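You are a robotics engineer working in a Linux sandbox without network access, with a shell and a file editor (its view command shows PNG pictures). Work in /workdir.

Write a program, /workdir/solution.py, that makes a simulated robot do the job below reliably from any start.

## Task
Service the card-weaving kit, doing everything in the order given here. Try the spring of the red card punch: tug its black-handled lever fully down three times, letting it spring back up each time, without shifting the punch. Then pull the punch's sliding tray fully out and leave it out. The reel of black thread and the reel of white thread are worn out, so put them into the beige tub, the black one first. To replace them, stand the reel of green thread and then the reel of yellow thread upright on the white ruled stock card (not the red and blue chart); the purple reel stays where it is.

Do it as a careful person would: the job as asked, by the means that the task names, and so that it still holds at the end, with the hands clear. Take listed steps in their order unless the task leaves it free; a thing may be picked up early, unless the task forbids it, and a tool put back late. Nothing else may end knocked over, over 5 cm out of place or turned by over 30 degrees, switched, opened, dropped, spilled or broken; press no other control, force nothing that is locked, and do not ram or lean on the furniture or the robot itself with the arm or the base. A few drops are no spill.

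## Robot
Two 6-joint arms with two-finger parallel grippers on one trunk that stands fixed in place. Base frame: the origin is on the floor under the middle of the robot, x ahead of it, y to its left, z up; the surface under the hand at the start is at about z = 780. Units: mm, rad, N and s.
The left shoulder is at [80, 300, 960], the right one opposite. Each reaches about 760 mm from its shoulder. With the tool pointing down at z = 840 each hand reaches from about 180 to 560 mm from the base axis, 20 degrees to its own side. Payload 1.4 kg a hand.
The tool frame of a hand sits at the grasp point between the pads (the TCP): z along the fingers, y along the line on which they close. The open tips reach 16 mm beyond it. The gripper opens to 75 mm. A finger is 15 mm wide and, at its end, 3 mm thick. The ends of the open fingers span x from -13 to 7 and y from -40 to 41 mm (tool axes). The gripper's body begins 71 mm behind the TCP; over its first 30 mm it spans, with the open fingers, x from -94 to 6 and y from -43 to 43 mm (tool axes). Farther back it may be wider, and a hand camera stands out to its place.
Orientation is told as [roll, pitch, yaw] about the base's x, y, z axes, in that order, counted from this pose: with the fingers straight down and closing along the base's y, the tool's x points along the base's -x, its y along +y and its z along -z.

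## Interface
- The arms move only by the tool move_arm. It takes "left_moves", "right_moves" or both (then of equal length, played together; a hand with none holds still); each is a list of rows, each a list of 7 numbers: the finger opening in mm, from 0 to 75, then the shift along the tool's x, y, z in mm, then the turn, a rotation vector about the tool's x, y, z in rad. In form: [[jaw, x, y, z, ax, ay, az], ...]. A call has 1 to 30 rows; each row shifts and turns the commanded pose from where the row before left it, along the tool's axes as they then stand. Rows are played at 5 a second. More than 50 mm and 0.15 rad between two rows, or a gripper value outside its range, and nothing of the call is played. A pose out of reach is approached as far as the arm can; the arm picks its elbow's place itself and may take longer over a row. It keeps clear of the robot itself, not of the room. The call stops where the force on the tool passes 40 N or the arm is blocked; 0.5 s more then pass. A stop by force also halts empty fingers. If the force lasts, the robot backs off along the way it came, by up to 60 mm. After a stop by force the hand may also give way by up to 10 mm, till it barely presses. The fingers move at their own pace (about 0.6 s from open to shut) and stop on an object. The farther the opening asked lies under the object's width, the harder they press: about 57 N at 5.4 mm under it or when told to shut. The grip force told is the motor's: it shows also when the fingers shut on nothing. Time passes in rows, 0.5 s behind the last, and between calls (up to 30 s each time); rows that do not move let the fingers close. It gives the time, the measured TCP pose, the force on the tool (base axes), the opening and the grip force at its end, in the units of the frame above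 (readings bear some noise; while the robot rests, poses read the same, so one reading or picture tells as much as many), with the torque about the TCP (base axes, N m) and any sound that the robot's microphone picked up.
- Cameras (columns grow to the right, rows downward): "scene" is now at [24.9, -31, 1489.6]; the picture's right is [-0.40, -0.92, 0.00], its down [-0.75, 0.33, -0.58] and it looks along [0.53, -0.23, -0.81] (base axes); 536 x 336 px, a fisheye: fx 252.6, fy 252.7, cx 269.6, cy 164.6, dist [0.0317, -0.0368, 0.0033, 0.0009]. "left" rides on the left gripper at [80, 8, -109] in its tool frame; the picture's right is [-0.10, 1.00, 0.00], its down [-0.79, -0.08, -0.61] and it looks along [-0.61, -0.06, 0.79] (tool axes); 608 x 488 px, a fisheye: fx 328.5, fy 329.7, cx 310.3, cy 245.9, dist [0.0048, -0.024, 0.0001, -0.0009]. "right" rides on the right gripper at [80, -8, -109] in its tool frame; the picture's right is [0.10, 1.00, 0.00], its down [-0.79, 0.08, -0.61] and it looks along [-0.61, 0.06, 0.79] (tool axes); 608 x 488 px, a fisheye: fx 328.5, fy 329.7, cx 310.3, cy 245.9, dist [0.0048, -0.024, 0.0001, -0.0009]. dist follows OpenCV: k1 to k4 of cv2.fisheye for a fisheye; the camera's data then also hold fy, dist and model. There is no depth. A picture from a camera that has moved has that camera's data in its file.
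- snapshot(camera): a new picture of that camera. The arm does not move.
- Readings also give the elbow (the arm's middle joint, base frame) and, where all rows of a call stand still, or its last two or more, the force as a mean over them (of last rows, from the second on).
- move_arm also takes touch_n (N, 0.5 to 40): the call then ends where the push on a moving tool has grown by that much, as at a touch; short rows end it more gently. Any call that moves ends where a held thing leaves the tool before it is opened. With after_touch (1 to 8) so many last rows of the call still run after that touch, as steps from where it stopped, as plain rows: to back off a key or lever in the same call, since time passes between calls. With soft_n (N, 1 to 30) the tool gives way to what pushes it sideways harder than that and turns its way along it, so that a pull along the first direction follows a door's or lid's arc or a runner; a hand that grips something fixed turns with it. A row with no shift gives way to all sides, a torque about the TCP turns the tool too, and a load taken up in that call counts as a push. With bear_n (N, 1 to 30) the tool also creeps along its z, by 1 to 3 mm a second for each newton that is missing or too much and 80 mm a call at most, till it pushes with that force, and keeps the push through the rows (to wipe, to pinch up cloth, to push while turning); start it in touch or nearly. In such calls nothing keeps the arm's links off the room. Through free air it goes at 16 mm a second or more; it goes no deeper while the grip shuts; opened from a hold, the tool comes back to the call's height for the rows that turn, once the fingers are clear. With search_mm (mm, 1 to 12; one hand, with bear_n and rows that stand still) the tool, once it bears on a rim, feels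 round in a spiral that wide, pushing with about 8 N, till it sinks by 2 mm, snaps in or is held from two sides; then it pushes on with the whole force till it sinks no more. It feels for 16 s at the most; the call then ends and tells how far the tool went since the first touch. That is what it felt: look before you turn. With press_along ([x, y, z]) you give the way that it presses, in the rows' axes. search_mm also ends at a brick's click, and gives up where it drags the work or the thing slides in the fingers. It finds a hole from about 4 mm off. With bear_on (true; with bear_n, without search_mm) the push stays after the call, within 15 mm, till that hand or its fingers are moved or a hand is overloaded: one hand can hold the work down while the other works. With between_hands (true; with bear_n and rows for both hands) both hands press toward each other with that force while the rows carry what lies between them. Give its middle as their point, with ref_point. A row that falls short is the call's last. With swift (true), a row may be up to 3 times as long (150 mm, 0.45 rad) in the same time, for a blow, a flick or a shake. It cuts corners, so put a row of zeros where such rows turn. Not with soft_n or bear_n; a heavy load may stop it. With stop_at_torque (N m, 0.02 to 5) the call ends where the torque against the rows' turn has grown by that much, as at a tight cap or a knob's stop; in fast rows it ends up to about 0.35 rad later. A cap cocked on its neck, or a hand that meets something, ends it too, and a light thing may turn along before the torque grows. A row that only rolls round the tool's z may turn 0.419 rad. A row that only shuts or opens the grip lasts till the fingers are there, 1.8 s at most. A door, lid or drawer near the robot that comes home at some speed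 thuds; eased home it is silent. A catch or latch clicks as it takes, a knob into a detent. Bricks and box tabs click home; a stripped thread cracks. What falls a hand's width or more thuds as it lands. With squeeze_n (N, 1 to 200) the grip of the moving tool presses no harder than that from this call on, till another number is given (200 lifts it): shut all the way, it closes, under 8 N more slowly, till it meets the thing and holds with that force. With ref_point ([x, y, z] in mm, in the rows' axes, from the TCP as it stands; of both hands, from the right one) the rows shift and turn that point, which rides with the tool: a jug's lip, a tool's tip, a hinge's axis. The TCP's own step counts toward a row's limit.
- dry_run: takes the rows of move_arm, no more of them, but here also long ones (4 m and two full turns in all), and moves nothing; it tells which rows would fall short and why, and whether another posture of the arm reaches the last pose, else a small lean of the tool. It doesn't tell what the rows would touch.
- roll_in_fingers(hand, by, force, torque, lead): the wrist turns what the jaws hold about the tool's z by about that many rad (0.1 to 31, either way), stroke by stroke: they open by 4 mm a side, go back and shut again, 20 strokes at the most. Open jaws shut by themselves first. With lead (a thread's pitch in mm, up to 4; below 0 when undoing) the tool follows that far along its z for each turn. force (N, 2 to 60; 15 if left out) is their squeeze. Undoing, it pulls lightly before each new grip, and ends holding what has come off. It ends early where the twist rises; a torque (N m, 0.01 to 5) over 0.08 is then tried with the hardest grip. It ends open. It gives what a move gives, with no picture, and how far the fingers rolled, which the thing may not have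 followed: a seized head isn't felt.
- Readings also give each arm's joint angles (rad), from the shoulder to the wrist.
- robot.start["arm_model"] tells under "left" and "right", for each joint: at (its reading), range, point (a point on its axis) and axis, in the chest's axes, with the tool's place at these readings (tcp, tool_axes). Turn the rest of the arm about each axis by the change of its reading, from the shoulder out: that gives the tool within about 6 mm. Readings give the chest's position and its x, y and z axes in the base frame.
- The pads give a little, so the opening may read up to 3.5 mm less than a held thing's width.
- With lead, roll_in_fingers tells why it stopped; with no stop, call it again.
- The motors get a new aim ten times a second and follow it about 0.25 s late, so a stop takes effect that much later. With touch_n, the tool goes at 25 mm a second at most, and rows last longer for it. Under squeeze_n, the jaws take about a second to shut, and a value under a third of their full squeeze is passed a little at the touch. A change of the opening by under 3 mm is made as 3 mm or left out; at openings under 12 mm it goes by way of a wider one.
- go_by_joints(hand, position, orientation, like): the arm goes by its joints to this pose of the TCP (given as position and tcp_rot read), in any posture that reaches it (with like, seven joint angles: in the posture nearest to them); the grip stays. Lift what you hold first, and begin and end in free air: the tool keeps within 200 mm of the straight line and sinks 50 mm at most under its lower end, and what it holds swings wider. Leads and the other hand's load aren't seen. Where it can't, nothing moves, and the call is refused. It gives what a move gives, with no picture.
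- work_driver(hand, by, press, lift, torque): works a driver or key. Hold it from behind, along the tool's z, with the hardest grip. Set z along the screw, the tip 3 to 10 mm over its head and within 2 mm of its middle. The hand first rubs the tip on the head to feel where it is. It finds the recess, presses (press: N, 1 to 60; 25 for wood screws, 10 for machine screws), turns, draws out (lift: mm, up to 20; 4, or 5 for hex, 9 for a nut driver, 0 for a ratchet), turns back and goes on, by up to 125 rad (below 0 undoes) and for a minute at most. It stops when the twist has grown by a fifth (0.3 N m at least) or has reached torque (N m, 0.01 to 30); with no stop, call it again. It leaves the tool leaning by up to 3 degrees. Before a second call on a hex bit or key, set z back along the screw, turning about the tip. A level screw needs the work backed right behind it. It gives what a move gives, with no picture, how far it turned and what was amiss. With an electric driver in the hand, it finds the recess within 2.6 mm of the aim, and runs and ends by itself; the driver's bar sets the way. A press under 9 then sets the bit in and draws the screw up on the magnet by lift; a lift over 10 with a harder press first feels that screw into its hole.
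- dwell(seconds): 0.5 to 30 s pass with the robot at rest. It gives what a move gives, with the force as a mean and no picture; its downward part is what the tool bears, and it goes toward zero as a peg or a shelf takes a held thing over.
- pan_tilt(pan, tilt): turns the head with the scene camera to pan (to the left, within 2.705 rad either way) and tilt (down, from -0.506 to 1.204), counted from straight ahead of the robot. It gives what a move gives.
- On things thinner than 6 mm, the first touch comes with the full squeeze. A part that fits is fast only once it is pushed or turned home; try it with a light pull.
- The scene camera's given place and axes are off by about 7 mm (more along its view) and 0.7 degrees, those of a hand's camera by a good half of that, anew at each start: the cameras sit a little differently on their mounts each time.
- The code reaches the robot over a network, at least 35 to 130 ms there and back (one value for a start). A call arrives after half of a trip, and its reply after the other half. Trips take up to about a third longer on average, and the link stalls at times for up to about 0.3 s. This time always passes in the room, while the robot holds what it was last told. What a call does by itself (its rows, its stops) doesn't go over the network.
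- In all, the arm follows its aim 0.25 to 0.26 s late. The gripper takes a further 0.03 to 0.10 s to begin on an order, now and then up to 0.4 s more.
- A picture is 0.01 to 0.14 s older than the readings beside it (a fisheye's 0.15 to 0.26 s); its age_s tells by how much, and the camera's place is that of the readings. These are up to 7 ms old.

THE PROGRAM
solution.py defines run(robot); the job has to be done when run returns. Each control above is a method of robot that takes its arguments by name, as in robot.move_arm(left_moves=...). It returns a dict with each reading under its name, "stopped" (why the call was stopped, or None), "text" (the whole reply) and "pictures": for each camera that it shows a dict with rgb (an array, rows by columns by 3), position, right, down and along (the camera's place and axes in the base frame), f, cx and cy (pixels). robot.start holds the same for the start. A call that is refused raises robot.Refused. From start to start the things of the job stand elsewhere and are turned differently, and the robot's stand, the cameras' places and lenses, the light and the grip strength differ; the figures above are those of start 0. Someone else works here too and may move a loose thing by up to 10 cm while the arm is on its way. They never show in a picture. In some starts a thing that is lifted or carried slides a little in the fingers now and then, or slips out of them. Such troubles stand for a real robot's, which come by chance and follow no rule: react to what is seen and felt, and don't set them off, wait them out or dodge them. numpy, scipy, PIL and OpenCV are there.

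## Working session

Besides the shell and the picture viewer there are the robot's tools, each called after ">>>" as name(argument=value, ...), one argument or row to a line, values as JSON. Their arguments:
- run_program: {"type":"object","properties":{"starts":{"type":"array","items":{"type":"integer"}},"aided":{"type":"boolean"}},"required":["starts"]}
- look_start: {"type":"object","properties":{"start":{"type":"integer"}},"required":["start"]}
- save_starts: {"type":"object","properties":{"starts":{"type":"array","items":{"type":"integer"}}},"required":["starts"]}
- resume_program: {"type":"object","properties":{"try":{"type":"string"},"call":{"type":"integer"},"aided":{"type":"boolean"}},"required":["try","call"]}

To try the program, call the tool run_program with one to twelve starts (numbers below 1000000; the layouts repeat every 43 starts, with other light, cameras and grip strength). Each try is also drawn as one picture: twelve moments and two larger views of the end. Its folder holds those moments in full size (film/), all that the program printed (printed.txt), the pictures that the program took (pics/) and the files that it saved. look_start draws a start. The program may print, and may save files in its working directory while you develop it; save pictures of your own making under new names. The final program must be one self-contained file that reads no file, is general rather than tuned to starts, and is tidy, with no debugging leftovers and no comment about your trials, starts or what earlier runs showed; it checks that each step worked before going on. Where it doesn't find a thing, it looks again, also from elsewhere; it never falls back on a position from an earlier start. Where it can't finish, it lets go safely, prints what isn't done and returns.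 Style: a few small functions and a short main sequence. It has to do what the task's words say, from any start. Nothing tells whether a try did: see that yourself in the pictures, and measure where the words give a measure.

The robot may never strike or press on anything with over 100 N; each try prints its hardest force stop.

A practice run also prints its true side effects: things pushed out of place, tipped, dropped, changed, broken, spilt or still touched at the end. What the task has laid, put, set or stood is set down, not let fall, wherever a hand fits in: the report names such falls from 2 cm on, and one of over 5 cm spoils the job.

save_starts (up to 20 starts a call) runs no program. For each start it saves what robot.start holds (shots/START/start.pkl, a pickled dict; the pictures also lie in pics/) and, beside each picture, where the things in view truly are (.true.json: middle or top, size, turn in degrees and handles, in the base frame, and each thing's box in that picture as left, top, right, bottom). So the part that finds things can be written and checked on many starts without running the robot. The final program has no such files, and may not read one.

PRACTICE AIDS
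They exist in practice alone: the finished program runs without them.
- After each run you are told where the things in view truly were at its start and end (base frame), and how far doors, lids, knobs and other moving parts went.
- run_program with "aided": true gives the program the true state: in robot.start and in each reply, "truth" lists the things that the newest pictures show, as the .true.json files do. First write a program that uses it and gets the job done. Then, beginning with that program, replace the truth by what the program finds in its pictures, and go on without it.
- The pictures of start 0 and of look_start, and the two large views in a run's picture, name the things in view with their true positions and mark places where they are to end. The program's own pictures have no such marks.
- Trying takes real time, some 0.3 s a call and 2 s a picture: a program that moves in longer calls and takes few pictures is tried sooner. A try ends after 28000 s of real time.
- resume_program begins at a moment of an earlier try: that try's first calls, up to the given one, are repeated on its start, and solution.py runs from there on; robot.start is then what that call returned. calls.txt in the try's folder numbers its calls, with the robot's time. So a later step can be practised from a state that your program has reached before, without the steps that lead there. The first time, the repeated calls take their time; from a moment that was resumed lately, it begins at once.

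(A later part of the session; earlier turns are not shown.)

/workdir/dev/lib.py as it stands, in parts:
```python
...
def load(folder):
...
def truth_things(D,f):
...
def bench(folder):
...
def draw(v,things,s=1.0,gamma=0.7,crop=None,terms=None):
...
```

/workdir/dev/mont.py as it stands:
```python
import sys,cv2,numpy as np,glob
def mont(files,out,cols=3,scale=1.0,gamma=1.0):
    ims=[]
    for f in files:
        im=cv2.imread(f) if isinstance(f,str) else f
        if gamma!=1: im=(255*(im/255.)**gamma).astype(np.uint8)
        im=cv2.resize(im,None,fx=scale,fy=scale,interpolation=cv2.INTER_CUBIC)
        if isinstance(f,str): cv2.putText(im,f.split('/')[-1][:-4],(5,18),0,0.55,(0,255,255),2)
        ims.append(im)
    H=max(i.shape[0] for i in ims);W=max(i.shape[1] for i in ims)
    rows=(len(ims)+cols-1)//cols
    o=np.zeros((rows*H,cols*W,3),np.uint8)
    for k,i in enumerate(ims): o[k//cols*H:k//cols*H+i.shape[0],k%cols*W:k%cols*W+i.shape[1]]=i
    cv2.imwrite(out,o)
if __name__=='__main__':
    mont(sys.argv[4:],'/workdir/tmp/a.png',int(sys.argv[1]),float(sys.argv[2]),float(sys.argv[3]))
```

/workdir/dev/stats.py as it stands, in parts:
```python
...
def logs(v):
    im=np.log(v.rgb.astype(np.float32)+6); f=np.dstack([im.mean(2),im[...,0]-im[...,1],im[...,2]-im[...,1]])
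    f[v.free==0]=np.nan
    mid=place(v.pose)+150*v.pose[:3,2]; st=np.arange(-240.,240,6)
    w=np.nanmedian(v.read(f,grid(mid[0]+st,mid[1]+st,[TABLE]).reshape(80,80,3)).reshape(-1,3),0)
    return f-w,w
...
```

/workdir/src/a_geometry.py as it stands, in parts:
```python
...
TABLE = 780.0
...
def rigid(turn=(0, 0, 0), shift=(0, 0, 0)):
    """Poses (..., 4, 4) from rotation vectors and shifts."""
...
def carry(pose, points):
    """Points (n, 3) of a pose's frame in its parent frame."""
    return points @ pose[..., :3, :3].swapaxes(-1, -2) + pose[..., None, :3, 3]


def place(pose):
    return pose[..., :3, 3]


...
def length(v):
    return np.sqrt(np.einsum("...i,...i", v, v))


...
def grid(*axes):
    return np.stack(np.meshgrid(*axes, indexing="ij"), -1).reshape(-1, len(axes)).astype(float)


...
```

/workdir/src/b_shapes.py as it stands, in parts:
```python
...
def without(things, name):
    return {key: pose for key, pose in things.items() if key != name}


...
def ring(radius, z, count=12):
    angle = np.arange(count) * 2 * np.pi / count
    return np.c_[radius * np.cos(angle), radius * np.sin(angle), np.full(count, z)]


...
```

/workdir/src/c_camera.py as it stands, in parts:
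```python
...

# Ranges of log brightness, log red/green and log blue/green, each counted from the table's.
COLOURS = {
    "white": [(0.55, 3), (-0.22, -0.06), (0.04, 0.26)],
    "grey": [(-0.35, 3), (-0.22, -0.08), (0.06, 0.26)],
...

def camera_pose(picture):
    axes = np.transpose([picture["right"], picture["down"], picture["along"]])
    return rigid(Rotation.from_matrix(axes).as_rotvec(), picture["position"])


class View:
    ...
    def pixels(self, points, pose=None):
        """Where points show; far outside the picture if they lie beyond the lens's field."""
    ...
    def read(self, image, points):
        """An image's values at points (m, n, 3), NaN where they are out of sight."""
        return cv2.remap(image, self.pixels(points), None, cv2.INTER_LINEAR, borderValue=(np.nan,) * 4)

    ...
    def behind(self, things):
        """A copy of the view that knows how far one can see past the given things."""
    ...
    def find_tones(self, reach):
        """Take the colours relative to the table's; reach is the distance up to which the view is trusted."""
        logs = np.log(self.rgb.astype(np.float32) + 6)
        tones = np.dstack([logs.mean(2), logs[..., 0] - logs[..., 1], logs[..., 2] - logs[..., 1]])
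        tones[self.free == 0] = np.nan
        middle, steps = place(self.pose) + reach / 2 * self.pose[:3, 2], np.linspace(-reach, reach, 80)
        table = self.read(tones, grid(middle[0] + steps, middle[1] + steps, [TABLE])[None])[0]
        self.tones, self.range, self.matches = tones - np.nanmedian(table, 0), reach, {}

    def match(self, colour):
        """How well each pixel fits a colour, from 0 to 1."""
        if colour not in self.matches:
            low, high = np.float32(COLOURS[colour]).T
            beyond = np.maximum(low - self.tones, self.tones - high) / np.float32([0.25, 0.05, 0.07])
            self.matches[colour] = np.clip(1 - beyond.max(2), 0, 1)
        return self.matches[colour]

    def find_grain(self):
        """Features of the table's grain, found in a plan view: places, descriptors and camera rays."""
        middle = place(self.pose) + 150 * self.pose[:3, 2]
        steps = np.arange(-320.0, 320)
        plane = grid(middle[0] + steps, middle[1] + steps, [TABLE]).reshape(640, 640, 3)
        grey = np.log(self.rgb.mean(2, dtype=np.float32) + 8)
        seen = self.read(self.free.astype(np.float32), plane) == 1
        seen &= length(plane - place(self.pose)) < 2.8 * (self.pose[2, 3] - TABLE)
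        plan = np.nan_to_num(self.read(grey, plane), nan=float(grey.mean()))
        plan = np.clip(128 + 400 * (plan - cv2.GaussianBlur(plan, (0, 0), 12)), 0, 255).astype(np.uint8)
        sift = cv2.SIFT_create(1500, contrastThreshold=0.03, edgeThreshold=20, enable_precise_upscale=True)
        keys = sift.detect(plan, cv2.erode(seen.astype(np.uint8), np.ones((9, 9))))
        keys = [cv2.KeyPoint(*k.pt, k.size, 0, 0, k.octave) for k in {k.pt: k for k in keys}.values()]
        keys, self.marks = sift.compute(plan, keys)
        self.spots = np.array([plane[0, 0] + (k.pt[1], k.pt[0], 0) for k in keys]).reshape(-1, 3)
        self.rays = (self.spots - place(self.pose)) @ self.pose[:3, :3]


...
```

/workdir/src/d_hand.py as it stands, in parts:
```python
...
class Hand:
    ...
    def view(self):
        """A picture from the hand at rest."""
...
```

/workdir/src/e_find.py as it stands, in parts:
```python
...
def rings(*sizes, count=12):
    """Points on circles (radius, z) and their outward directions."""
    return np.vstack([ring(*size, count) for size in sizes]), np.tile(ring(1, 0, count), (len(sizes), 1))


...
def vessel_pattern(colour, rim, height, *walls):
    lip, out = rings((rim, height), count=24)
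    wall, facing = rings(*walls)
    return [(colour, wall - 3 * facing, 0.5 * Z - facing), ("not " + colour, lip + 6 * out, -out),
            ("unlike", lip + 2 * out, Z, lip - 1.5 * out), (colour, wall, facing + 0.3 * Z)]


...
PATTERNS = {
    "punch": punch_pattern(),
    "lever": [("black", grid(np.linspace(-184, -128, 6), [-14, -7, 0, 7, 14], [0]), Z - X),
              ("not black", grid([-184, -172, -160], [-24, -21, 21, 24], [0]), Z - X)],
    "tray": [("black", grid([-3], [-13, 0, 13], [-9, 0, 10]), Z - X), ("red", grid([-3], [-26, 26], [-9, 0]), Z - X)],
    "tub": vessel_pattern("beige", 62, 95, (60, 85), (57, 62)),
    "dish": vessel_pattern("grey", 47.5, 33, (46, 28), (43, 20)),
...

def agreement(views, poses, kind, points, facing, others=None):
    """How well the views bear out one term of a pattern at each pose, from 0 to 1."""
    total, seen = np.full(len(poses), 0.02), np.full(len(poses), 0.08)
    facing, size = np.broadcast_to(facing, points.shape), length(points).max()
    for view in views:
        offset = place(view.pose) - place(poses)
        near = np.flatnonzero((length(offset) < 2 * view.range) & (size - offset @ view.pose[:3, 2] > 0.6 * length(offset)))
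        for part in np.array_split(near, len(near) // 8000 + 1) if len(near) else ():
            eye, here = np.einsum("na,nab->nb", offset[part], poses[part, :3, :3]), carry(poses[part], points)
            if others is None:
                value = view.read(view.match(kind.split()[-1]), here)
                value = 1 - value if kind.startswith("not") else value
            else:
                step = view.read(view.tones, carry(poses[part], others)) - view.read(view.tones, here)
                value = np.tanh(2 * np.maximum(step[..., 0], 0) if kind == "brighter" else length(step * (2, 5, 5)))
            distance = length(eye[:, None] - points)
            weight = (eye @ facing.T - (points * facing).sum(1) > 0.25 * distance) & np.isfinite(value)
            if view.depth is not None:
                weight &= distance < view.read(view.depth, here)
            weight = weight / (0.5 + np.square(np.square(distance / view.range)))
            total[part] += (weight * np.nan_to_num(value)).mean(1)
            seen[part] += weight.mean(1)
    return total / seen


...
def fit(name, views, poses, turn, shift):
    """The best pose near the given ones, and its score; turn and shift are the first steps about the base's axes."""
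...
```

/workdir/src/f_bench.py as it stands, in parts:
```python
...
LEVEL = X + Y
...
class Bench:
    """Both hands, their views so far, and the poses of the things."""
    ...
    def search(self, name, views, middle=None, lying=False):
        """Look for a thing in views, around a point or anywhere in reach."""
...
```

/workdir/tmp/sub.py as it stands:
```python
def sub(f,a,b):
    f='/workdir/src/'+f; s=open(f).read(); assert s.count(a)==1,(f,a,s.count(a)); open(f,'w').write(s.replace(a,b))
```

```bash
cd /workdir && ls runs/*/bench.pkl runs/*/data.pkl | tr '\n' ' '; cat dev/stats.py | head -50; du -sh runs
```

```text
runs/007_start0/data.pkl runs/007_start4/data.pkl runs/008_start1/data.pkl runs/008_start11/data.pkl runs/008_start14/data.pkl runs/008_start19/data.pkl runs/008_start20/data.pkl runs/008_start24/data.pkl runs/008_start28/data.pkl runs/008_start3/data.pkl runs/008_start31/data.pkl runs/008_start7/data.pkl runs/010_start0/data.pkl runs/010_start14/data.pkl runs/010_start3/data.pkl runs/011_start0/bench.pkl runs/012_start0/bench.pkl runs/013_start0/bench.pkl runs/014_start0/bench.pkl runs/015_start0/bench.pkl runs/016_start0/bench.pkl runs/017_start0/bench.pkl runs/018_start0/bench.pkl runs/019_start19/bench.pkl runs/020_start0/bench.pkl runs/021_start1/bench.pkl runs/021_start2/bench.pkl runs/021_start3/bench.pkl runs/021_start4/bench.pkl runs/021_start5/bench.pkl runs/021_start7/bench.pkl runs/022_start2/bench.pkl runs/023_start2/bench.pkl exec(open('/workdir/dev/lib.py').read())
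def logs(v):
    im=np.log(v.rgb.astype(np.float32)+6); f=np.dstack([im.mean(2),im[...,0]-im[...,1],im[...,2]-im[...,1]])
    f[v.free==0]=np.nan
    mid=place(v.pose)+150*v.pose[:3,2]; st=np.arange(-240.,240,6)
    w=np.nanmedian(v.read(f,grid(mid[0]+st,mid[1]+st,[TABLE]).reshape(80,80,3)).reshape(-1,3),0)
    return f-w,w
St={}
for f in sorted(glob.glob('runs/00[78]*')):
    D=load(f)
    for v in D.views: v.f,v.w=logs(v)
    found=[]
    for c in D.reels:
        best=c+[0,0,21.5]
        for span,step,dz in ((30,1.5,[0]),(2,.4,np.arange(-4,4.1,.5))):
            C=best+grid(np.arange(-span,span+.1,step),np.arange(-span,span+.1,step),dz); num=0;den=0
            for v in D.views:
                if abs(v.pixels(best[None])[0]-[304,160]).max()>330 or length(best-place(v.pose))>450: continue
                g=np.ascontiguousarray(v.f[...,0]); R=lambda r:v.read(g,C[:,None]+ring(r,0,12)).mean(1)
                s=R(8)-R(1)+R(12)-R(16); num=num+np.nan_to_num(s); den=den+np.isfinite(s)
            if np.isscalar(num): break
            best=C[np.argmax(num/(den+1))]
        found.append(best-[0,0,21.5])
    found=np.array(found); T=np.array(D.reels); d=found-T; ok=length(d-np.median(d,0))<12
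    g=least_squares(lambda x:(carry(rigid(Z*x[2],[x[0],x[1],0]),T[ok])-found[ok])[:,:2].ravel(),[0,0,0]).x; G=rigid(Z*g[2],[g[0],g[1],0])
    print(f,g[:2],np.degrees(g[2]).round(2),(found-carry(G,T)).round(1).tolist())
    pickle.dump(G,open(f+'/gauge.pkl','wb'))
    P=G@D.T['punch']; R=carry(G,T); loc=carry(np.linalg.inv(P),R)
    for v in D.views:
        def add(name,pts,n):
            pts=np.asarray(pts,float); to=place(v.pose)-pts; ok=((to*n).sum(-1)/length(to)>.45)&(length(to)<450)
            if ok.any():
                x=v.read(v.f,pts[ok][None])[0]; x=x[np.isfinite(x[:,0])]
                if len(x): St.setdefault(name,[]).append(np.median(x,0))
        rest=sorted([i for i in range(len(R)) if loc[i,2]<23 and length(loc[i,:2]-[-150,-530])>5],key=lambda i:-loc[i,1])
        for i,c in enumerate(R):
            name=('black' if loc[i,1]>-230 else 'white') if loc[i,2]>23 else 'purple' if i not in rest else ['green','yellow'][rest.index(i)]
            add(name,c+ring(12.3,6),ring(1,0)); add('flange',c+ring(8,21.5),Z); add('hole',c+ring(.5,21.5),Z)
        add('red',carry(P,grid([-130,-90,-50],[-40,0,40],[15])),Z); add('red side',carry(P,grid([30,60,100],[-53],[25,45])),-P[:3,1])
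        add('tab',carry(P,grid([-28],[-10,0,10],[28,38])),-P[:3,0]); L=P@lever_frame(0); add('handle',carry(L,grid([-140,-160,-175],[0],[7])),L[:3,2]); add('handle side',carry(L,grid([-140,-160,-175],[-11],[0])),-L[:3,1])
        add('card',carry(G@D.T['card'],grid([-50,0,50],[-30,0,30],[0])),Z)
        add('tub out',carry(G@D.T['tub'],ring(57,60)),ring(1,0)); add('tub in',carry(G@D.T['tub'],ring(58,80)),ring(-1,0))
        add('dish in',carry(G@D.T['dish'],ring(44,28)),ring(-1,0)); add('dish out',carry(G@D.T['dish'],ring(44,24)),ring(1,0))
        St.setdefault('wood abs',[]).append(v.w)
        for k in range(6): add('wood',carry(P,np.array([[np.random.uniform(-200,100),np.random.uniform(70,150),0]])),Z)
for k,x in St.items():
    x=np.array(x); print(k.ljust(11),len(x),*[np.percentile(x[:,j],[3,20,50,80,97]) for j in range(3)])
3.5G	runs
```

```bash
cd /workdir && cat > dev/sets.py <<'E'
exec(open('/workdir/dev/lib.py').read())
def sets(which='sb'):
    """(label, views, things) with approximate true poses in the views' frame."""
    out=[]
    if 's' in which:
      for f in sorted(glob.glob('/workdir/runs/00[78]*')):
        D=load(f)
        for v in D.views: v.find_tones(300)
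        out.append((f[-11:],D.views,truth_things(D,f)))
    if 'b' in which:
      for f in ['019_start19','020_start0']+['021_start%d'%i for i in (1,3,4,7)]:
        b=bench('/workdir/runs/'+f); vs=[]
        for v in b.views[16:]:
            v.pose=v.log['pose']; T=v.log['things']
            w=v.behind({**without(T,'tub'),**({v.log['held']:v.log['tool']@v.log['load']} if v.log['held'] else {})}); vs.append(w)
        out.append((f,vs,b.things))
    return out
E
cat > tmp/t.py <<'E'
exec(open('/workdir/dev/sets.py').read())
S=sets(); rows=[]
for lab,views,T in S:
    for i,v in enumerate(views):
        c=place(T['tub'])+60*Z; u=v.pixels(c[None])[0]; d=length(c-place(v.pose))
        if 20<u[0]<588 and 20<u[1]<330 and d<400:
            p,s=fit('tub',[v],T['tub'][None],0*Z,3*LEVEL)
            rows.append((s,lab,i,d,length(place(p-T['tub'])),[agreement([v],p[None],*t)[0] for t in PATTERNS['tub']],v,p))
rows.sort(key=lambda r:r[0])
print(len(rows),np.percentile([r[0] for r in rows],[5,10,25,50,75,95]))
for r in rows[:12]+rows[len(rows)//2:][:4]: print('%.2f %s %d d%.0f e%.0f'%r[:5],np.array(r[5]))
mont([draw(r[6],{'tub':r[7]},0.8) for r in rows[:6]+rows[len(rows)//2:][:3]],'/workdir/tmp/a.png',3)
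E
python3 tmp/t.py
```

```text
Traceback (most recent call last):
  File "/workdir/tmp/t.py", line 7, in <module>
    p,s=fit('tub',[v],T['tub'][None],0*Z,3*LEVEL)
        ~~~^^^^^^^^^^^^^^^^^^^^^^^^^^^^^^^^^^^^^^
  File "<string>", line 602, in fit
  File "<string>", line 586, in rate
  File "<string>", line 574, in agreement
AttributeError: 'View' object has no attribute 'depth'
```

View /workdir/tmp/a.png

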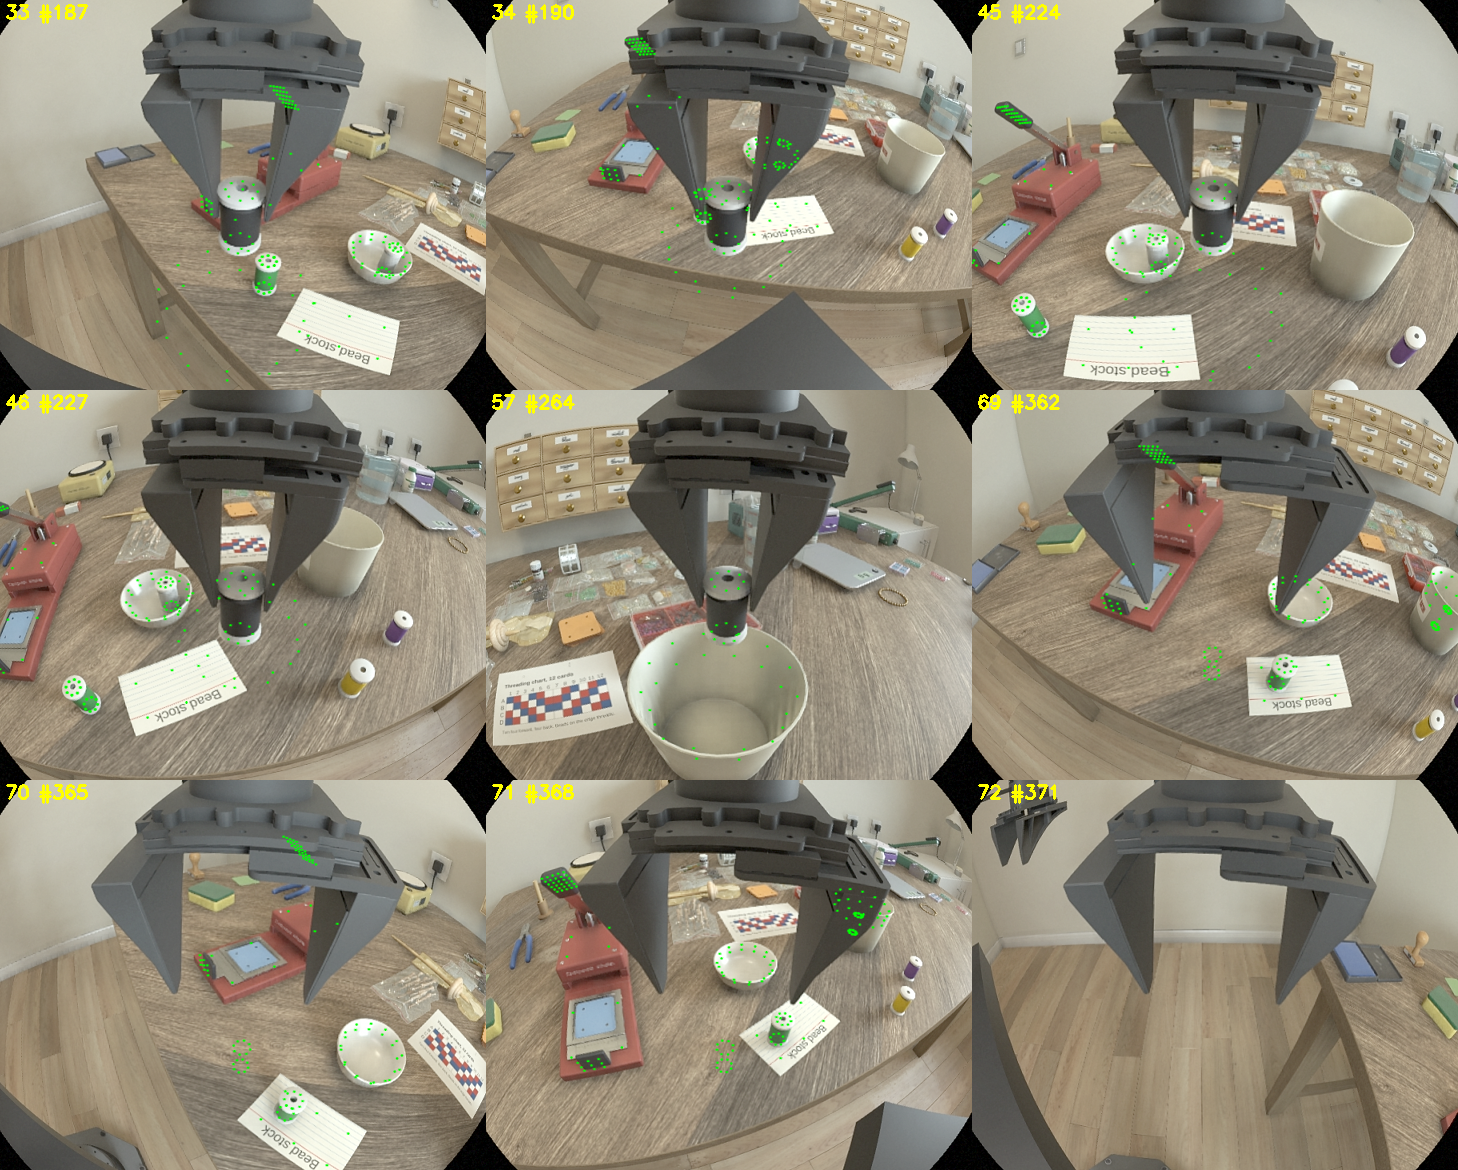

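```bash
cd /workdir && sed -i 's/for v in D.views: v.find_tones(300)/for v in D.views: v.find_tones(300); v.depth=None/' dev/sets.py && python3 tmp/t.py
```

```text
134 [0.45 0.52 0.62 0.73 0.75 0.78]
0.28 021_start4 32 d364 e10 [0.31 0.26 0.33 0.24]
0.29 020_start0 45 d359 e12 [0.31 0.32 0.25 0.28]
0.30 020_start0 44 d357 e14 [0.27 0.34 0.25 0.35]
0.42 021_start4 60 d365 e5 [0.55 0.19 0.46 0.56]
0.44 021_start3 37 d335 e7 [0.69 0.19 0.34 0.73]
0.44 008_start20 4 d396 e1 [0.56 0.14 0.53 0.72]
0.44 /007_start4 2 d359 e6 [0.51 0.55 0.64 0.19]
0.45 008_start24 4 d392 e4 [0.58 0.18 0.5  0.7 ]
0.46 021_start4 51 d392 e13 [0.56 0.51 0.25 0.59]
0.48 020_start0 60 d286 e3 [0.37 0.55 0.64 0.38]
0.49 021_start3 36 d362 e18 [0.63 0.36 0.35 0.74]
0.50 020_start0 67 d301 e6 [0.58 0.24 0.64 0.66]
0.73 021_start1 26 d253 e1 [0.9  0.59 0.62 0.85]
0.73 021_start1 44 d248 e0 [0.9  0.49 0.73 0.87]
0.73 021_start1 14 d244 e1 [0.91 0.57 0.62 0.87]
0.73 021_start1 42 d247 e1 [0.91 0.59 0.6  0.87]
```

View /workdir/tmp/a.png

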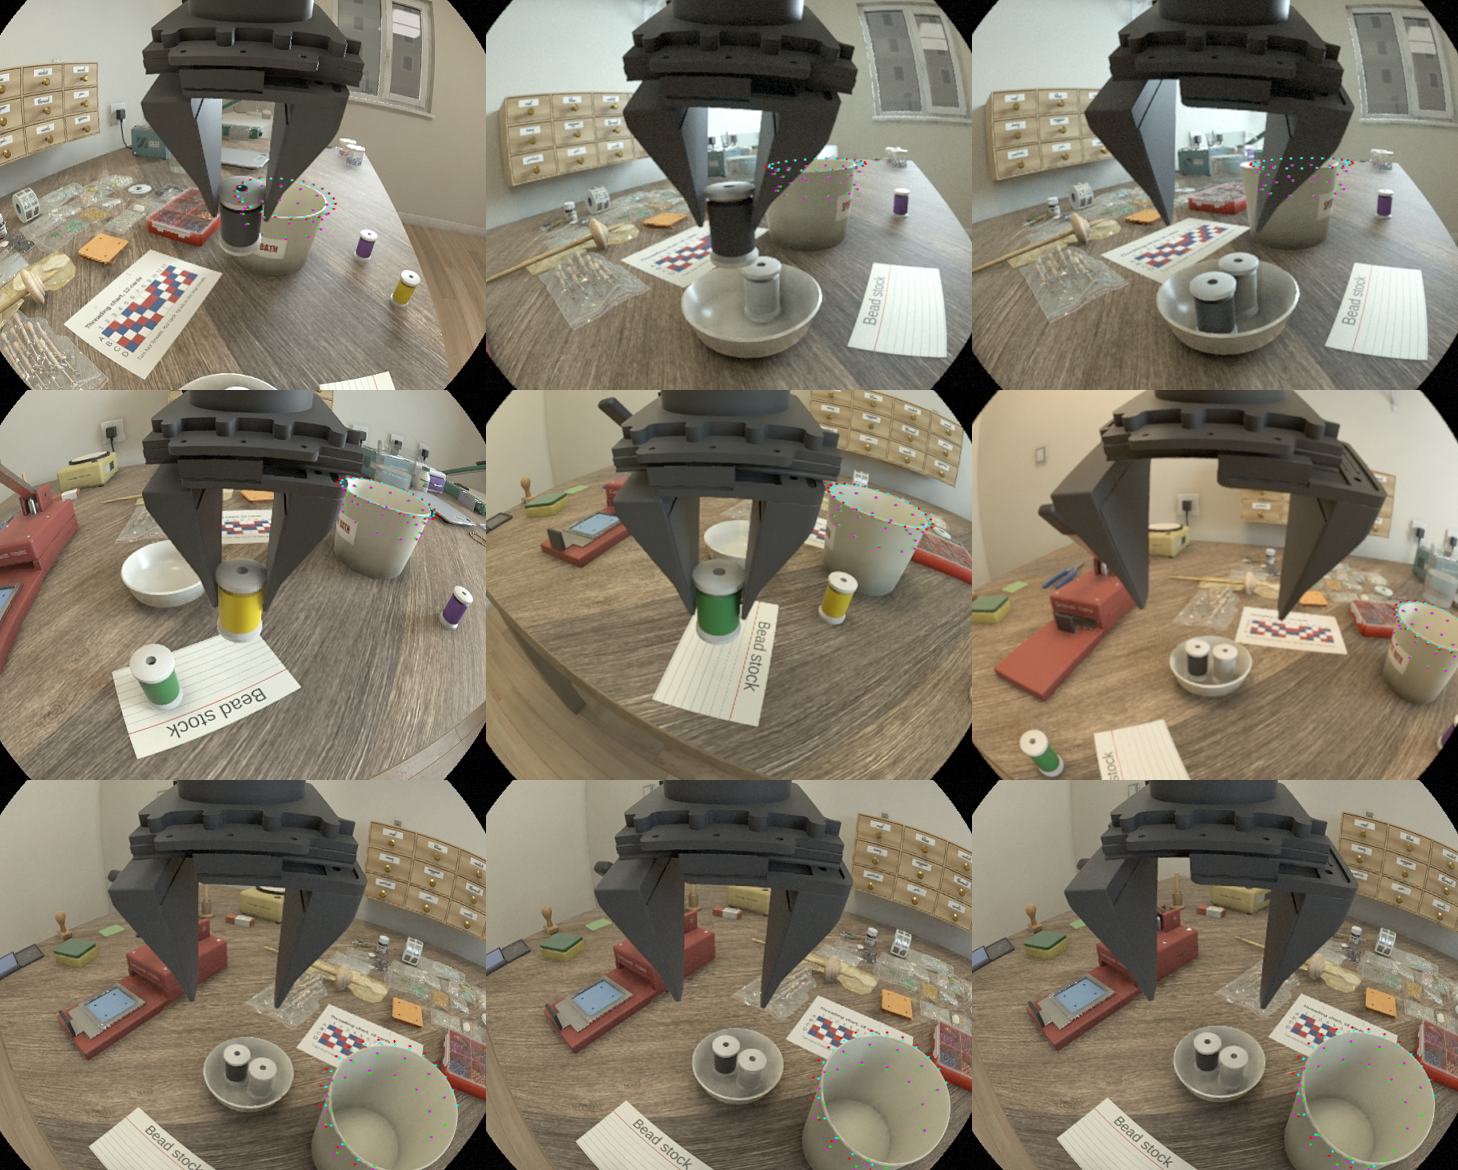

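```bash
cd /workdir && cat > tmp/t.py <<'E'
exec(open('/workdir/dev/sets.py').read())
S=sets(); St={}
def rough(v,a=1.2,b=3,c=2.5):
    g=np.log(v.rgb.astype(np.float32)+6).mean(2); G=lambda x,s:cv2.GaussianBlur(x,(0,0),s)
    r=np.log(G(np.abs(G(g,a)-G(g,b)),c)+0.002); r[v.free==0]=np.nan; return r
for lab,views,T in S:
    for i,v in enumerate(views[::2]):
        r=rough(v); mid=place(v.pose)+150*v.pose[:3,2]; st=np.linspace(-300,300,80)
        tab=v.read(r,grid(mid[0]+st,mid[1]+st,[TABLE])[None])[0]; m=np.nanmedian(tab)
        def add(name,pts,n):
            to=place(v.pose)-pts; ok=((to*n).sum(-1)/length(to)>.3)&(length(to)<400)
            if ok.any():
                x=v.read(r,pts[ok][None])[0]; St.setdefault(name,[]).extend((x[np.isfinite(x)]-m))
        add('out',carry(T['tub'],ring(57,60)),ring(1,0)); add('in',carry(T['tub'],ring(56,68)),ring(-1,0)+.5*Z)
        add('card',carry(T['card'],grid([-50,0,50],[-20,0,20],[0])),Z)
        add('wood',carry(T['punch'],grid([-200,-100,0,100],[100,-100],[0])),Z); St.setdefault('abs',[]).append(np.exp(m)*100)
for k,x in St.items(): print(k,len(x),np.percentile(x,[3,10,25,50,75,90,97]))
E
python3 tmp/t.py
```

```text
out 264 [-2.11 -1.91 -1.66 -1.07  0.21  0.79  1.16]
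card 765 [-1.32 -1.12 -0.91 -0.71  0.01  0.52  0.97]
abs 220 [2.17 2.58 2.86 3.1  3.31 3.52 3.84]
in 394 [-2.16 -2.02 -1.79 -1.52 -0.59  0.59  1.03]
wood 446 [-0.57 -0.49 -0.33 -0.11  0.06  0.25  0.6 ]
```

```bash
cd /workdir && cat tmp/sub.py; python3 - <<'E'
exec(open('/workdir/tmp/sub.py').read())
sub('src/c_camera.py','''# Ranges of log brightness, log red/green and log blue/green, each counted from the table's.
COLOURS = {
''','''# Ranges of log brightness, log red/green, log blue/green and log roughness, each counted from the table's.
COLOURS = {
    "smooth": [(-9, 9), (-9, 9), (-9, 9), (-9, -0.9)],
''')
sub('src/c_camera.py','''        tones = np.dstack([logs.mean(2), logs[..., 0] - logs[..., 1], logs[..., 2] - logs[..., 1]])
''','''        grey = logs.mean(2)
        rough = np.log(blur(np.abs(blur(grey, 1.2) - blur(grey, 3)), 2.5) + 0.002)
        tones = np.dstack([grey, logs[..., 0] - logs[..., 1], logs[..., 2] - logs[..., 1], rough])
''')
sub('src/c_camera.py','''            beyond = np.maximum(low - self.tones, self.tones - high) / np.float32([0.25, 0.05, 0.07])
''','''            tones, margins = self.tones[..., :len(low)], np.float32([0.25, 0.05, 0.07, 0.5])[:len(low)]
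            beyond = np.maximum(low - tones, tones - high) / margins
''')
sub('src/c_camera.py','''def camera_pose(picture):''','''def blur(image, width):
    return cv2.GaussianBlur(image, (0, 0), width)


def camera_pose(picture):''')
sub('src/c_camera.py','cv2.GaussianBlur(plan, (0, 0), 12)','blur(plan, 12)')
sub('src/e_find.py','length(step * (2, 5, 5))','length(step * (2, 5, 5, 0))')
E
cat > tmp/t.py <<'E'
exec(open('/workdir/dev/sets.py').read())
S=sets()
base=list(PATTERNS['tub'])
wall,facing=rings((57,68),(54,45))
V={'old':base,'in':base+[('smooth',wall-3*facing,0.5*Z-facing)],
   'both':base+[('smooth',np.vstack([wall-3*facing,wall]),np.vstack([0.5*Z-facing,facing-0.1*Z]))]}
for k,P in V.items():
    PATTERNS['tub']=P; true=[]; false=[]; multi=[]
    for lab,views,T in S:
        for i,v in enumerate(views):
            c=place(T['tub'])+60*Z; u=v.pixels(c[None])[0]; d=length(c-place(v.pose))
            if 20<u[0]<588 and 20<u[1]<330 and d<320:
                p,s=fit('tub',[v],T['tub'][None],0*Z,3*LEVEL); true.append(s)
            if i%3==0:
                m=place(v.pose)+200*v.pose[:3,2]; sp=grid(m[0]+np.arange(-250,250,10),m[1]+np.arange(-250,250,10),[TABLE]); sp=sp[length(sp-place(T['tub']))>70]
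                p,s=fit('tub',[v],rigid(shift=sp),0*Z,5*LEVEL)
                if length(place(p-T['tub']))>30: false.append(s)
        if len(views)==16: multi.append(fit('tub',views,T['tub'][None],0*Z,3*LEVEL)[1])
    print(k,len(true),np.percentile(true,[0,5,10,25,50,75]),len(false),np.percentile(false,[50,75,90,97,100]),np.round(multi,2))
E
python3 tmp/t.py
```

```text
def sub(f,a,b):
    f='/workdir/src/'+f; s=open(f).read(); assert s.count(a)==1,(f,a,s.count(a)); open(f,'w').write(s.replace(a,b))
old 93 [0.48 0.54 0.64 0.72 0.75 0.76] 155 [0.59 0.63 0.71 0.73 0.75] [0.72 0.79 0.78 0.8  0.83 0.65 0.69 0.81 0.73 0.8  0.79]Traceback (most recent call last):
  File "<stdin>", line 2, in <module>
  File "<string>", line 2, in sub
FileNotFoundError: [Errno 2] No such file or directory: '/workdir/src/src/c_camera.py'
Traceback (most recent call last):
  File "/workdir/tmp/t.py", line 16, in <module>
    p,s=fit('tub',[v],rigid(shift=sp),0*Z,5*LEVEL)
        ~~~^^^^^^^^^^^^^^^^^^^^^^^^^^^^^^^^^^^^^^^
  File "<string>", line 602, in fit
  File "<string>", line 586, in rate
  File "<string>", line 567, in agreement
  File "<string>", line 252, in match
KeyError: 'smooth'
```

```bash
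cd /workdir && python3 - <<'E'
exec(open('/workdir/tmp/sub.py').read())
sub('c_camera.py','''# Ranges of log brightness, log red/green and log blue/green, each counted from the table's.
COLOURS = {
''','''# Ranges of log brightness, log red/green, log blue/green and log roughness, each counted from the table's.
COLOURS = {
    "smooth": [(-9, 9), (-9, 9), (-9, 9), (-9, -0.9)],
''')
sub('c_camera.py','''        tones = np.dstack([logs.mean(2), logs[..., 0] - logs[..., 1], logs[..., 2] - logs[..., 1]])
''','''        grey = logs.mean(2)
        rough = np.log(blur(np.abs(blur(grey, 1.2) - blur(grey, 3)), 2.5) + 0.002)
        tones = np.dstack([grey, logs[..., 0] - logs[..., 1], logs[..., 2] - logs[..., 1], rough])
''')
sub('c_camera.py','''            beyond = np.maximum(low - self.tones, self.tones - high) / np.float32([0.25, 0.05, 0.07])
''','''            tones, margins = self.tones[..., :len(low)], np.float32([0.25, 0.05, 0.07, 0.5])[:len(low)]
            beyond = np.maximum(low - tones, tones - high) / margins
''')
sub('c_camera.py','''def camera_pose(picture):''','''def blur(image, width):
    return cv2.GaussianBlur(image, (0, 0), width)


def camera_pose(picture):''')
sub('c_camera.py','cv2.GaussianBlur(plan, (0, 0), 12)','blur(plan, 12)')
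sub('e_find.py','length(step * (2, 5, 5))','length(step * (2, 5, 5, 0))')
E
sed -i "s/V={'old':base,/V={/" tmp/t.py; python3 tmp/t.py
```

```text
bash:  4264 Killed                     python3 tmp/t.py
```

```bash
cd /workdir && free -m | head -2; sed -i 's/^    out=\[\]$//; s/out.append((\(.*\)))$/yield (\1)/; /return out/d' dev/sets.py && cat > tmp/t.py <<'E'
exec(open('/workdir/dev/sets.py').read())
base=list(PATTERNS['tub'])
wall,facing=rings((57,68),(54,45))
both=('smooth',np.vstack([wall-3*facing,wall]),np.vstack([0.5*Z-facing,facing-0.1*Z]))
V={'in':base+[('smooth',wall-3*facing,0.5*Z-facing)], 'both':base+[both]}
R={k:([],[],[]) for k in V}; worst=[]
for lab,views,T in sets():
    for k,P in V.items():
        PATTERNS['tub']=P; true,false,multi=R[k]
        for i,v in enumerate(views):
            c=place(T['tub'])+60*Z; u=v.pixels(c[None])[0]; d=length(c-place(v.pose))
            if 20<u[0]<588 and 20<u[1]<330 and d<320:
                p,s=fit('tub',[v],T['tub'][None],0*Z,3*LEVEL); true.append(s)
            if i%3==0:
                m=place(v.pose)+200*v.pose[:3,2]; sp=grid(m[0]+np.arange(-250,250,10),m[1]+np.arange(-250,250,10),[TABLE]); sp=sp[length(sp-place(T['tub']))>70]
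                p,s=fit('tub',[v],rigid(shift=sp),0*Z,5*LEVEL)
                if length(place(p-T['tub']))>30:
                    false.append(s)
                    if k=='both' and s>0.53: worst.append((s,draw(v,{'tub':p},0.8),[agreement([v],p[None],*t)[0] for t in P]))
        if len(views)==16: multi.append(fit('tub',views,T['tub'][None],0*Z,3*LEVEL)[1])
for k,(true,false,multi) in R.items(): print(k,len(true),np.percentile(true,[0,5,10,25,50,75]),len(false),np.percentile(false,[50,75,90,97,100]),np.round(multi,2))
worst.sort(key=lambda w:-w[0])
for w in worst[:6]: print(w[0],np.array(w[2]))
mont([w[1] for w in worst[:6]],'/workdir/tmp/a.png',3)
E
python3 tmp/t.py
```

```text
               total        used        free      shared  buff/cache   available
Mem:            3984         360        3070          13         774        3623
in 93 [0.45 0.52 0.63 0.7  0.72 0.74] 155 [0.52 0.58 0.63 0.68 0.71] [0.7  0.78 0.73 0.76 0.82 0.6  0.63 0.77 0.71 0.76 0.76]
both 93 [0.46 0.53 0.64 0.7  0.72 0.74] 155 [0.51 0.58 0.62 0.67 0.69] [0.68 0.79 0.74 0.78 0.82 0.63 0.62 0.79 0.71 0.76 0.78]
0.6915053489402028 [0.85 0.76 0.55 0.76 0.58]
0.6870531502401985 [0.63 0.74 0.73 0.75 0.6 ]
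0.6728202558963907 [0.63 0.74 0.7  0.73 0.58]
0.6706052759739841 [0.76 0.83 0.43 0.82 0.58]
0.6688821739901324 [0.84 0.73 0.5  0.63 0.68]
0.6654545139577825 [0.75 0.79 0.54 0.62 0.66]
```

View /workdir/tmp/a.png

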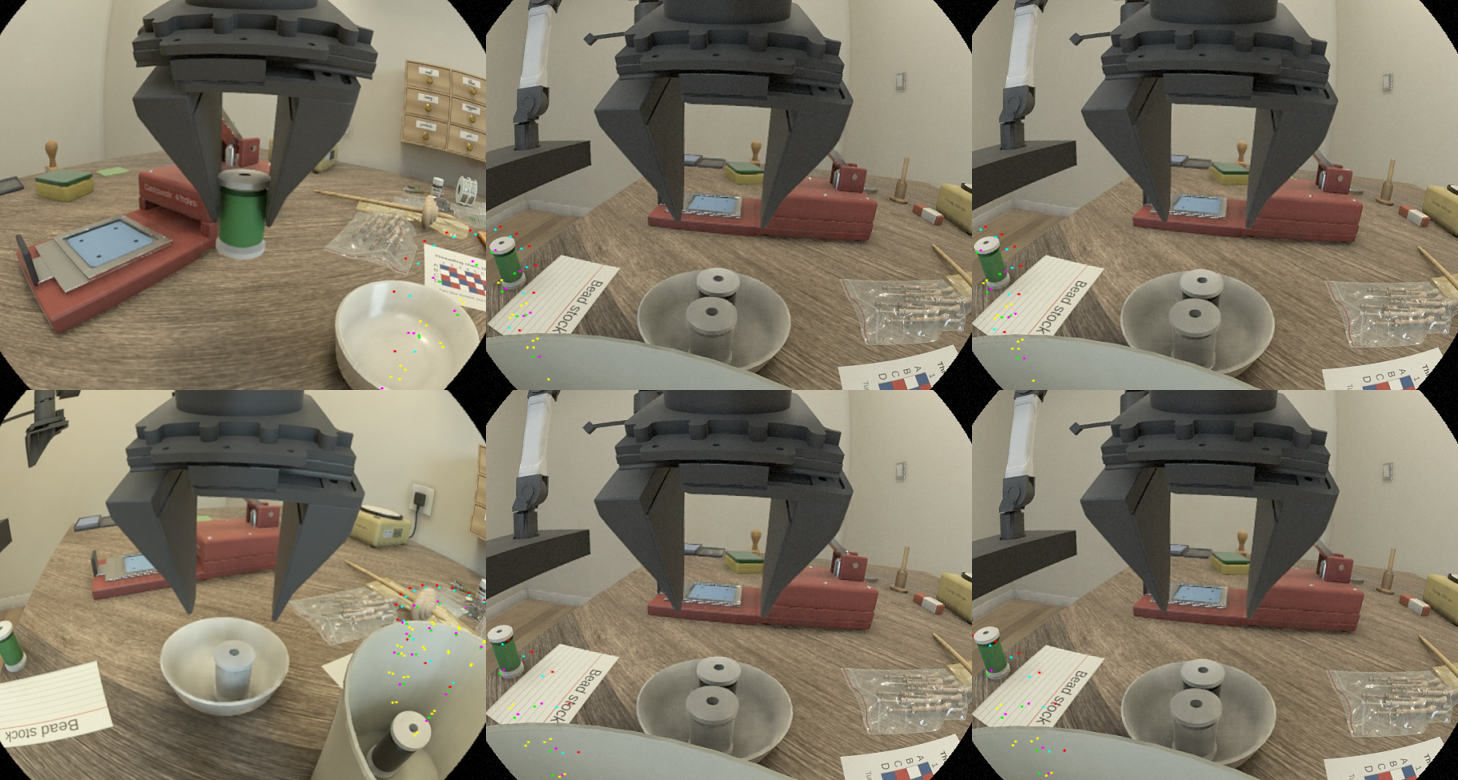

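```bash
cd /workdir && python3 - <<'E'
exec(open('/workdir/tmp/sub.py').read())
sub('e_find.py','''            else:
                step = view.read(view.tones, carry(poses[part], others)) - view.read(view.tones, here)
                value = np.tanh(2 * np.maximum(step[..., 0], 0) if kind == "brighter" else length(step * (2, 5, 5, 0)))
''','''            else:
                value = contrast(kind, view.read(view.tones, here), view.read(view.tones, carry(poses[part], others)))
''')
sub('e_find.py','''def agreement(''','''def contrast(kind, outer, inner):
    """How clearly pairs of tones (poses, pairs, 4) show a bright inner side, or a rim that runs along the pairs."""
    if kind == "brighter":
        return np.tanh(2 * np.maximum(inner - outer, 0)[..., 0])
    across, along = (length((inner - other) * RW) for other in (outer, np.roll(inner, 1, 1)))
    return np.tanh(RG * np.maximum(across - RA * along, 0))


RW, RG, RA = (2, 5, 5, 0), 2, 1
def agreement(''')
E
cat > tmp/t.py <<'E'
exec(open('/workdir/dev/sets.py').read())
base=list(PATTERNS['tub'])
wall,facing=rings((57,68),(54,45))
both=('smooth',np.vstack([wall-3*facing,wall]),np.vstack([0.5*Z-facing,facing-0.1*Z]))
def rim(n,o,i):
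    lip,out=rings((62,95),count=n); return ('unlike',lip+o*out,Z,lip-i*out)
V={'a':(base[:2]+[rim(48,2,1.5),base[3],both],2,1),'b':(base[:2]+[rim(48,2,1.5),base[3],both],3,2),'c':([base[0],base[3],both,rim(48,2,1.5)],3,2),'d':([base[0],base[3],both,rim(48,1.5,1)],4,2),'e':([base[0],base[3],rim(48,2,1.5)],3,2)}
R={k:([],[],[]) for k in V}; worst=[]
for lab,views,T in sets():
    for k,(P,RG,RA) in V.items():
        PATTERNS['tub']=P; true,false,multi=R[k]
        for i,v in enumerate(views):
            c=place(T['tub'])+60*Z; u=v.pixels(c[None])[0]; d=length(c-place(v.pose))
            if 20<u[0]<588 and 20<u[1]<330 and d<320:
                p,s=fit('tub',[v],T['tub'][None],0*Z,3*LEVEL); true.append(s)
            if i%3==0:
                m=place(v.pose)+200*v.pose[:3,2]; sp=grid(m[0]+np.arange(-250,250,10),m[1]+np.arange(-250,250,10),[TABLE]); sp=sp[length(sp-place(T['tub']))>70]
                p,s=fit('tub',[v],rigid(shift=sp),0*Z,5*LEVEL)
                if length(place(p-T['tub']))>30: false.append(s)
        if len(views)==16: multi.append(fit('tub',views,T['tub'][None],0*Z,3*LEVEL)[1])
for k,(true,false,multi) in R.items(): print(k,len(true),np.percentile(true,[0,5,10,25,50,75]),len(false),np.percentile(false,[50,75,90,97,100]),np.round(multi,2))
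E
time python3 tmp/t.py
```

```text
a 93 [0.48 0.53 0.6  0.7  0.73 0.77] 155 [0.48 0.53 0.57 0.59 0.64] [0.68 0.81 0.76 0.81 0.84 0.65 0.63 0.81 0.74 0.78 0.8 ]
b 93 [0.47 0.53 0.59 0.7  0.72 0.76] 155 [0.47 0.51 0.55 0.58 0.62] [0.67 0.81 0.75 0.81 0.84 0.65 0.62 0.8  0.74 0.77 0.8 ]
c 93 [0.46 0.57 0.6  0.69 0.72 0.81] 155 [0.46 0.51 0.56 0.6  0.65] [0.67 0.87 0.77 0.82 0.84 0.65 0.63 0.83 0.76 0.8  0.82]
d 93 [0.45 0.56 0.6  0.68 0.71 0.81] 155 [0.45 0.5  0.55 0.58 0.64] [0.66 0.86 0.76 0.81 0.84 0.64 0.61 0.81 0.74 0.79 0.81]
e 93 [0.48 0.59 0.65 0.73 0.78 0.85] 155 [0.51 0.56 0.61 0.64 0.71] [0.73 0.91 0.85 0.86 0.86 0.69 0.76 0.87 0.79 0.89 0.86]
real	1m22.666s
user	1m20.993s
sys	0m1.453s
```

```bash
cd /workdir && python3 - <<'E'
exec(open('/workdir/tmp/sub.py').read())
sub('e_find.py','''    across, along = (length((inner - other) * RW) for other in (outer, np.roll(inner, 1, 1)))
    return np.tanh(RG * np.maximum(across - RA * along, 0))


RW, RG, RA = (2, 5, 5, 0), 2, 1
''','''    across, along = (length((inner - other) * (6, 15, 15, 0)) for other in (outer, np.roll(inner, 1, 1)))
    return np.tanh(np.maximum(across - 2 * along, 0))


''')
sub('e_find.py','''    lip, out = rings((rim, height), count=24)
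    wall, facing = rings(*walls)
    return [(colour, wall - 3 * facing, 0.5 * Z - facing), ("not " + colour, lip + 6 * out, -out),
            ("unlike", lip + 2 * out, Z, lip - 1.5 * out), (colour, wall, facing + 0.3 * Z)]
''','''    lip, out = rings((rim, height), count=48)
    wall, facing = rings(*walls)
    return [(colour, wall - 3 * facing, 0.5 * Z - facing), ("not " + colour, (lip + 6 * out)[::2], -out[::2]),
            (colour, wall, facing + 0.3 * Z), ("rim", lip + 2 * out, Z, lip - 1.5 * out)]


def tub_pattern():
    wall, facing = rings((57, 68), (54, 45))
    smooth = ("smooth", np.vstack([wall - 3 * facing, wall]), np.vstack([0.5 * Z - facing, facing - 0.1 * Z]))
    return vessel_pattern("beige", 62, 95, (60, 85), (57, 62)) + [smooth]
''')
sub('e_find.py','''"tub": vessel_pattern("beige", 62, 95, (60, 85), (57, 62)),''','''"tub": tub_pattern(),''')
sub('c_camera.py','(-9, -0.9)]','(-9, -0.75)]')
sub('c_camera.py','[0.25, 0.05, 0.07, 0.5]','[0.25, 0.05, 0.07, 0.35]')
E
cat > tmp/t.py <<'E'
exec(open('/workdir/dev/lib.py').read())
for f in sorted(glob.glob('/workdir/runs/00[78]*')):
    D=load(f); b=Bench(D.robot); T=truth_things(D,f)
    for v in D.scene: v.depth=None; v.find_tones(900)
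    for v in D.views: v.depth=None; v.find_tones(300)
    s=f[-11:]+f' {len(D.scene)} '
    for nm in ('punch','tub','card'):
        p,sc=b.search(nm,D.scene[:2]); s+=f'{nm} {sc:.2f} e{length(place(p-D.T[nm])):.0f} | '
    for nm in ('tub','dish'):
        p,sc=b.search(nm,D.views); s+=f'{nm} {sc:.2f} e{length(place(p-T[nm])):.0f} | '
    print(s,flush=True)
E
time python3 tmp/t.py
```

```text
/007_start0 2 punch 0.77 e3 | tub 0.40 e19 | card 0.74 e6 | tub 0.67 e2 | dish 0.74 e2 | 
/007_start4 2 punch 0.80 e7 | tub 0.40 e1538 | card 0.69 e8 | tub 0.74 e2 | dish 0.85 e1 | 
/008_start1 2 punch 0.79 e16 | tub 0.51 e16 | card 0.82 e15 | tub 0.82 e1 | dish 0.78 e2 | 
008_start11 2 punch 0.78 e18 | tub 0.45 e16 | card 0.80 e10 | tub 0.76 e0 | dish 0.74 e2 | 
008_start14 2 punch 0.79 e9 | tub 0.45 e9 | card 0.67 e10 | tub 0.81 e0 | dish 0.80 e2 | 
008_start19 2 punch 0.85 e9 | tub 0.52 e12 | card 0.86 e9 | tub 0.84 e1 | dish 0.85 e1 | 
008_start20 2 punch 0.73 e15 | tub 0.36 e840 | card 0.63 e12 | tub 0.64 e5 | dish 0.71 e1 | 
008_start24 2 punch 0.80 e22 | tub 0.40 e823 | card 0.82 e13 | tub 0.63 e4 | dish 0.70 e2 | 
008_start28 2 punch 0.76 e26 | tub 0.43 e600 | card 0.75 e21 | tub 0.80 e2 | dish 0.80 e1 | 
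/008_start3 2 punch 0.80 e15 | tub 0.36 e524 | card 0.82 e6 | tub 0.74 e4 | dish 0.80 e4 | 
008_start31 2 punch 0.54 e29 | tub 0.38 e525 | card 0.76 e28 | tub 0.78 e1 | dish 0.76 e1 | 
/008_start7 2 punch 0.78 e10 | tub 0.48 e19 | card 0.85 e14 | tub 0.80 e0 | dish 0.80 e1 | 
real	0m37.657s
user	0m42.841s
sys	0m0.555s
```

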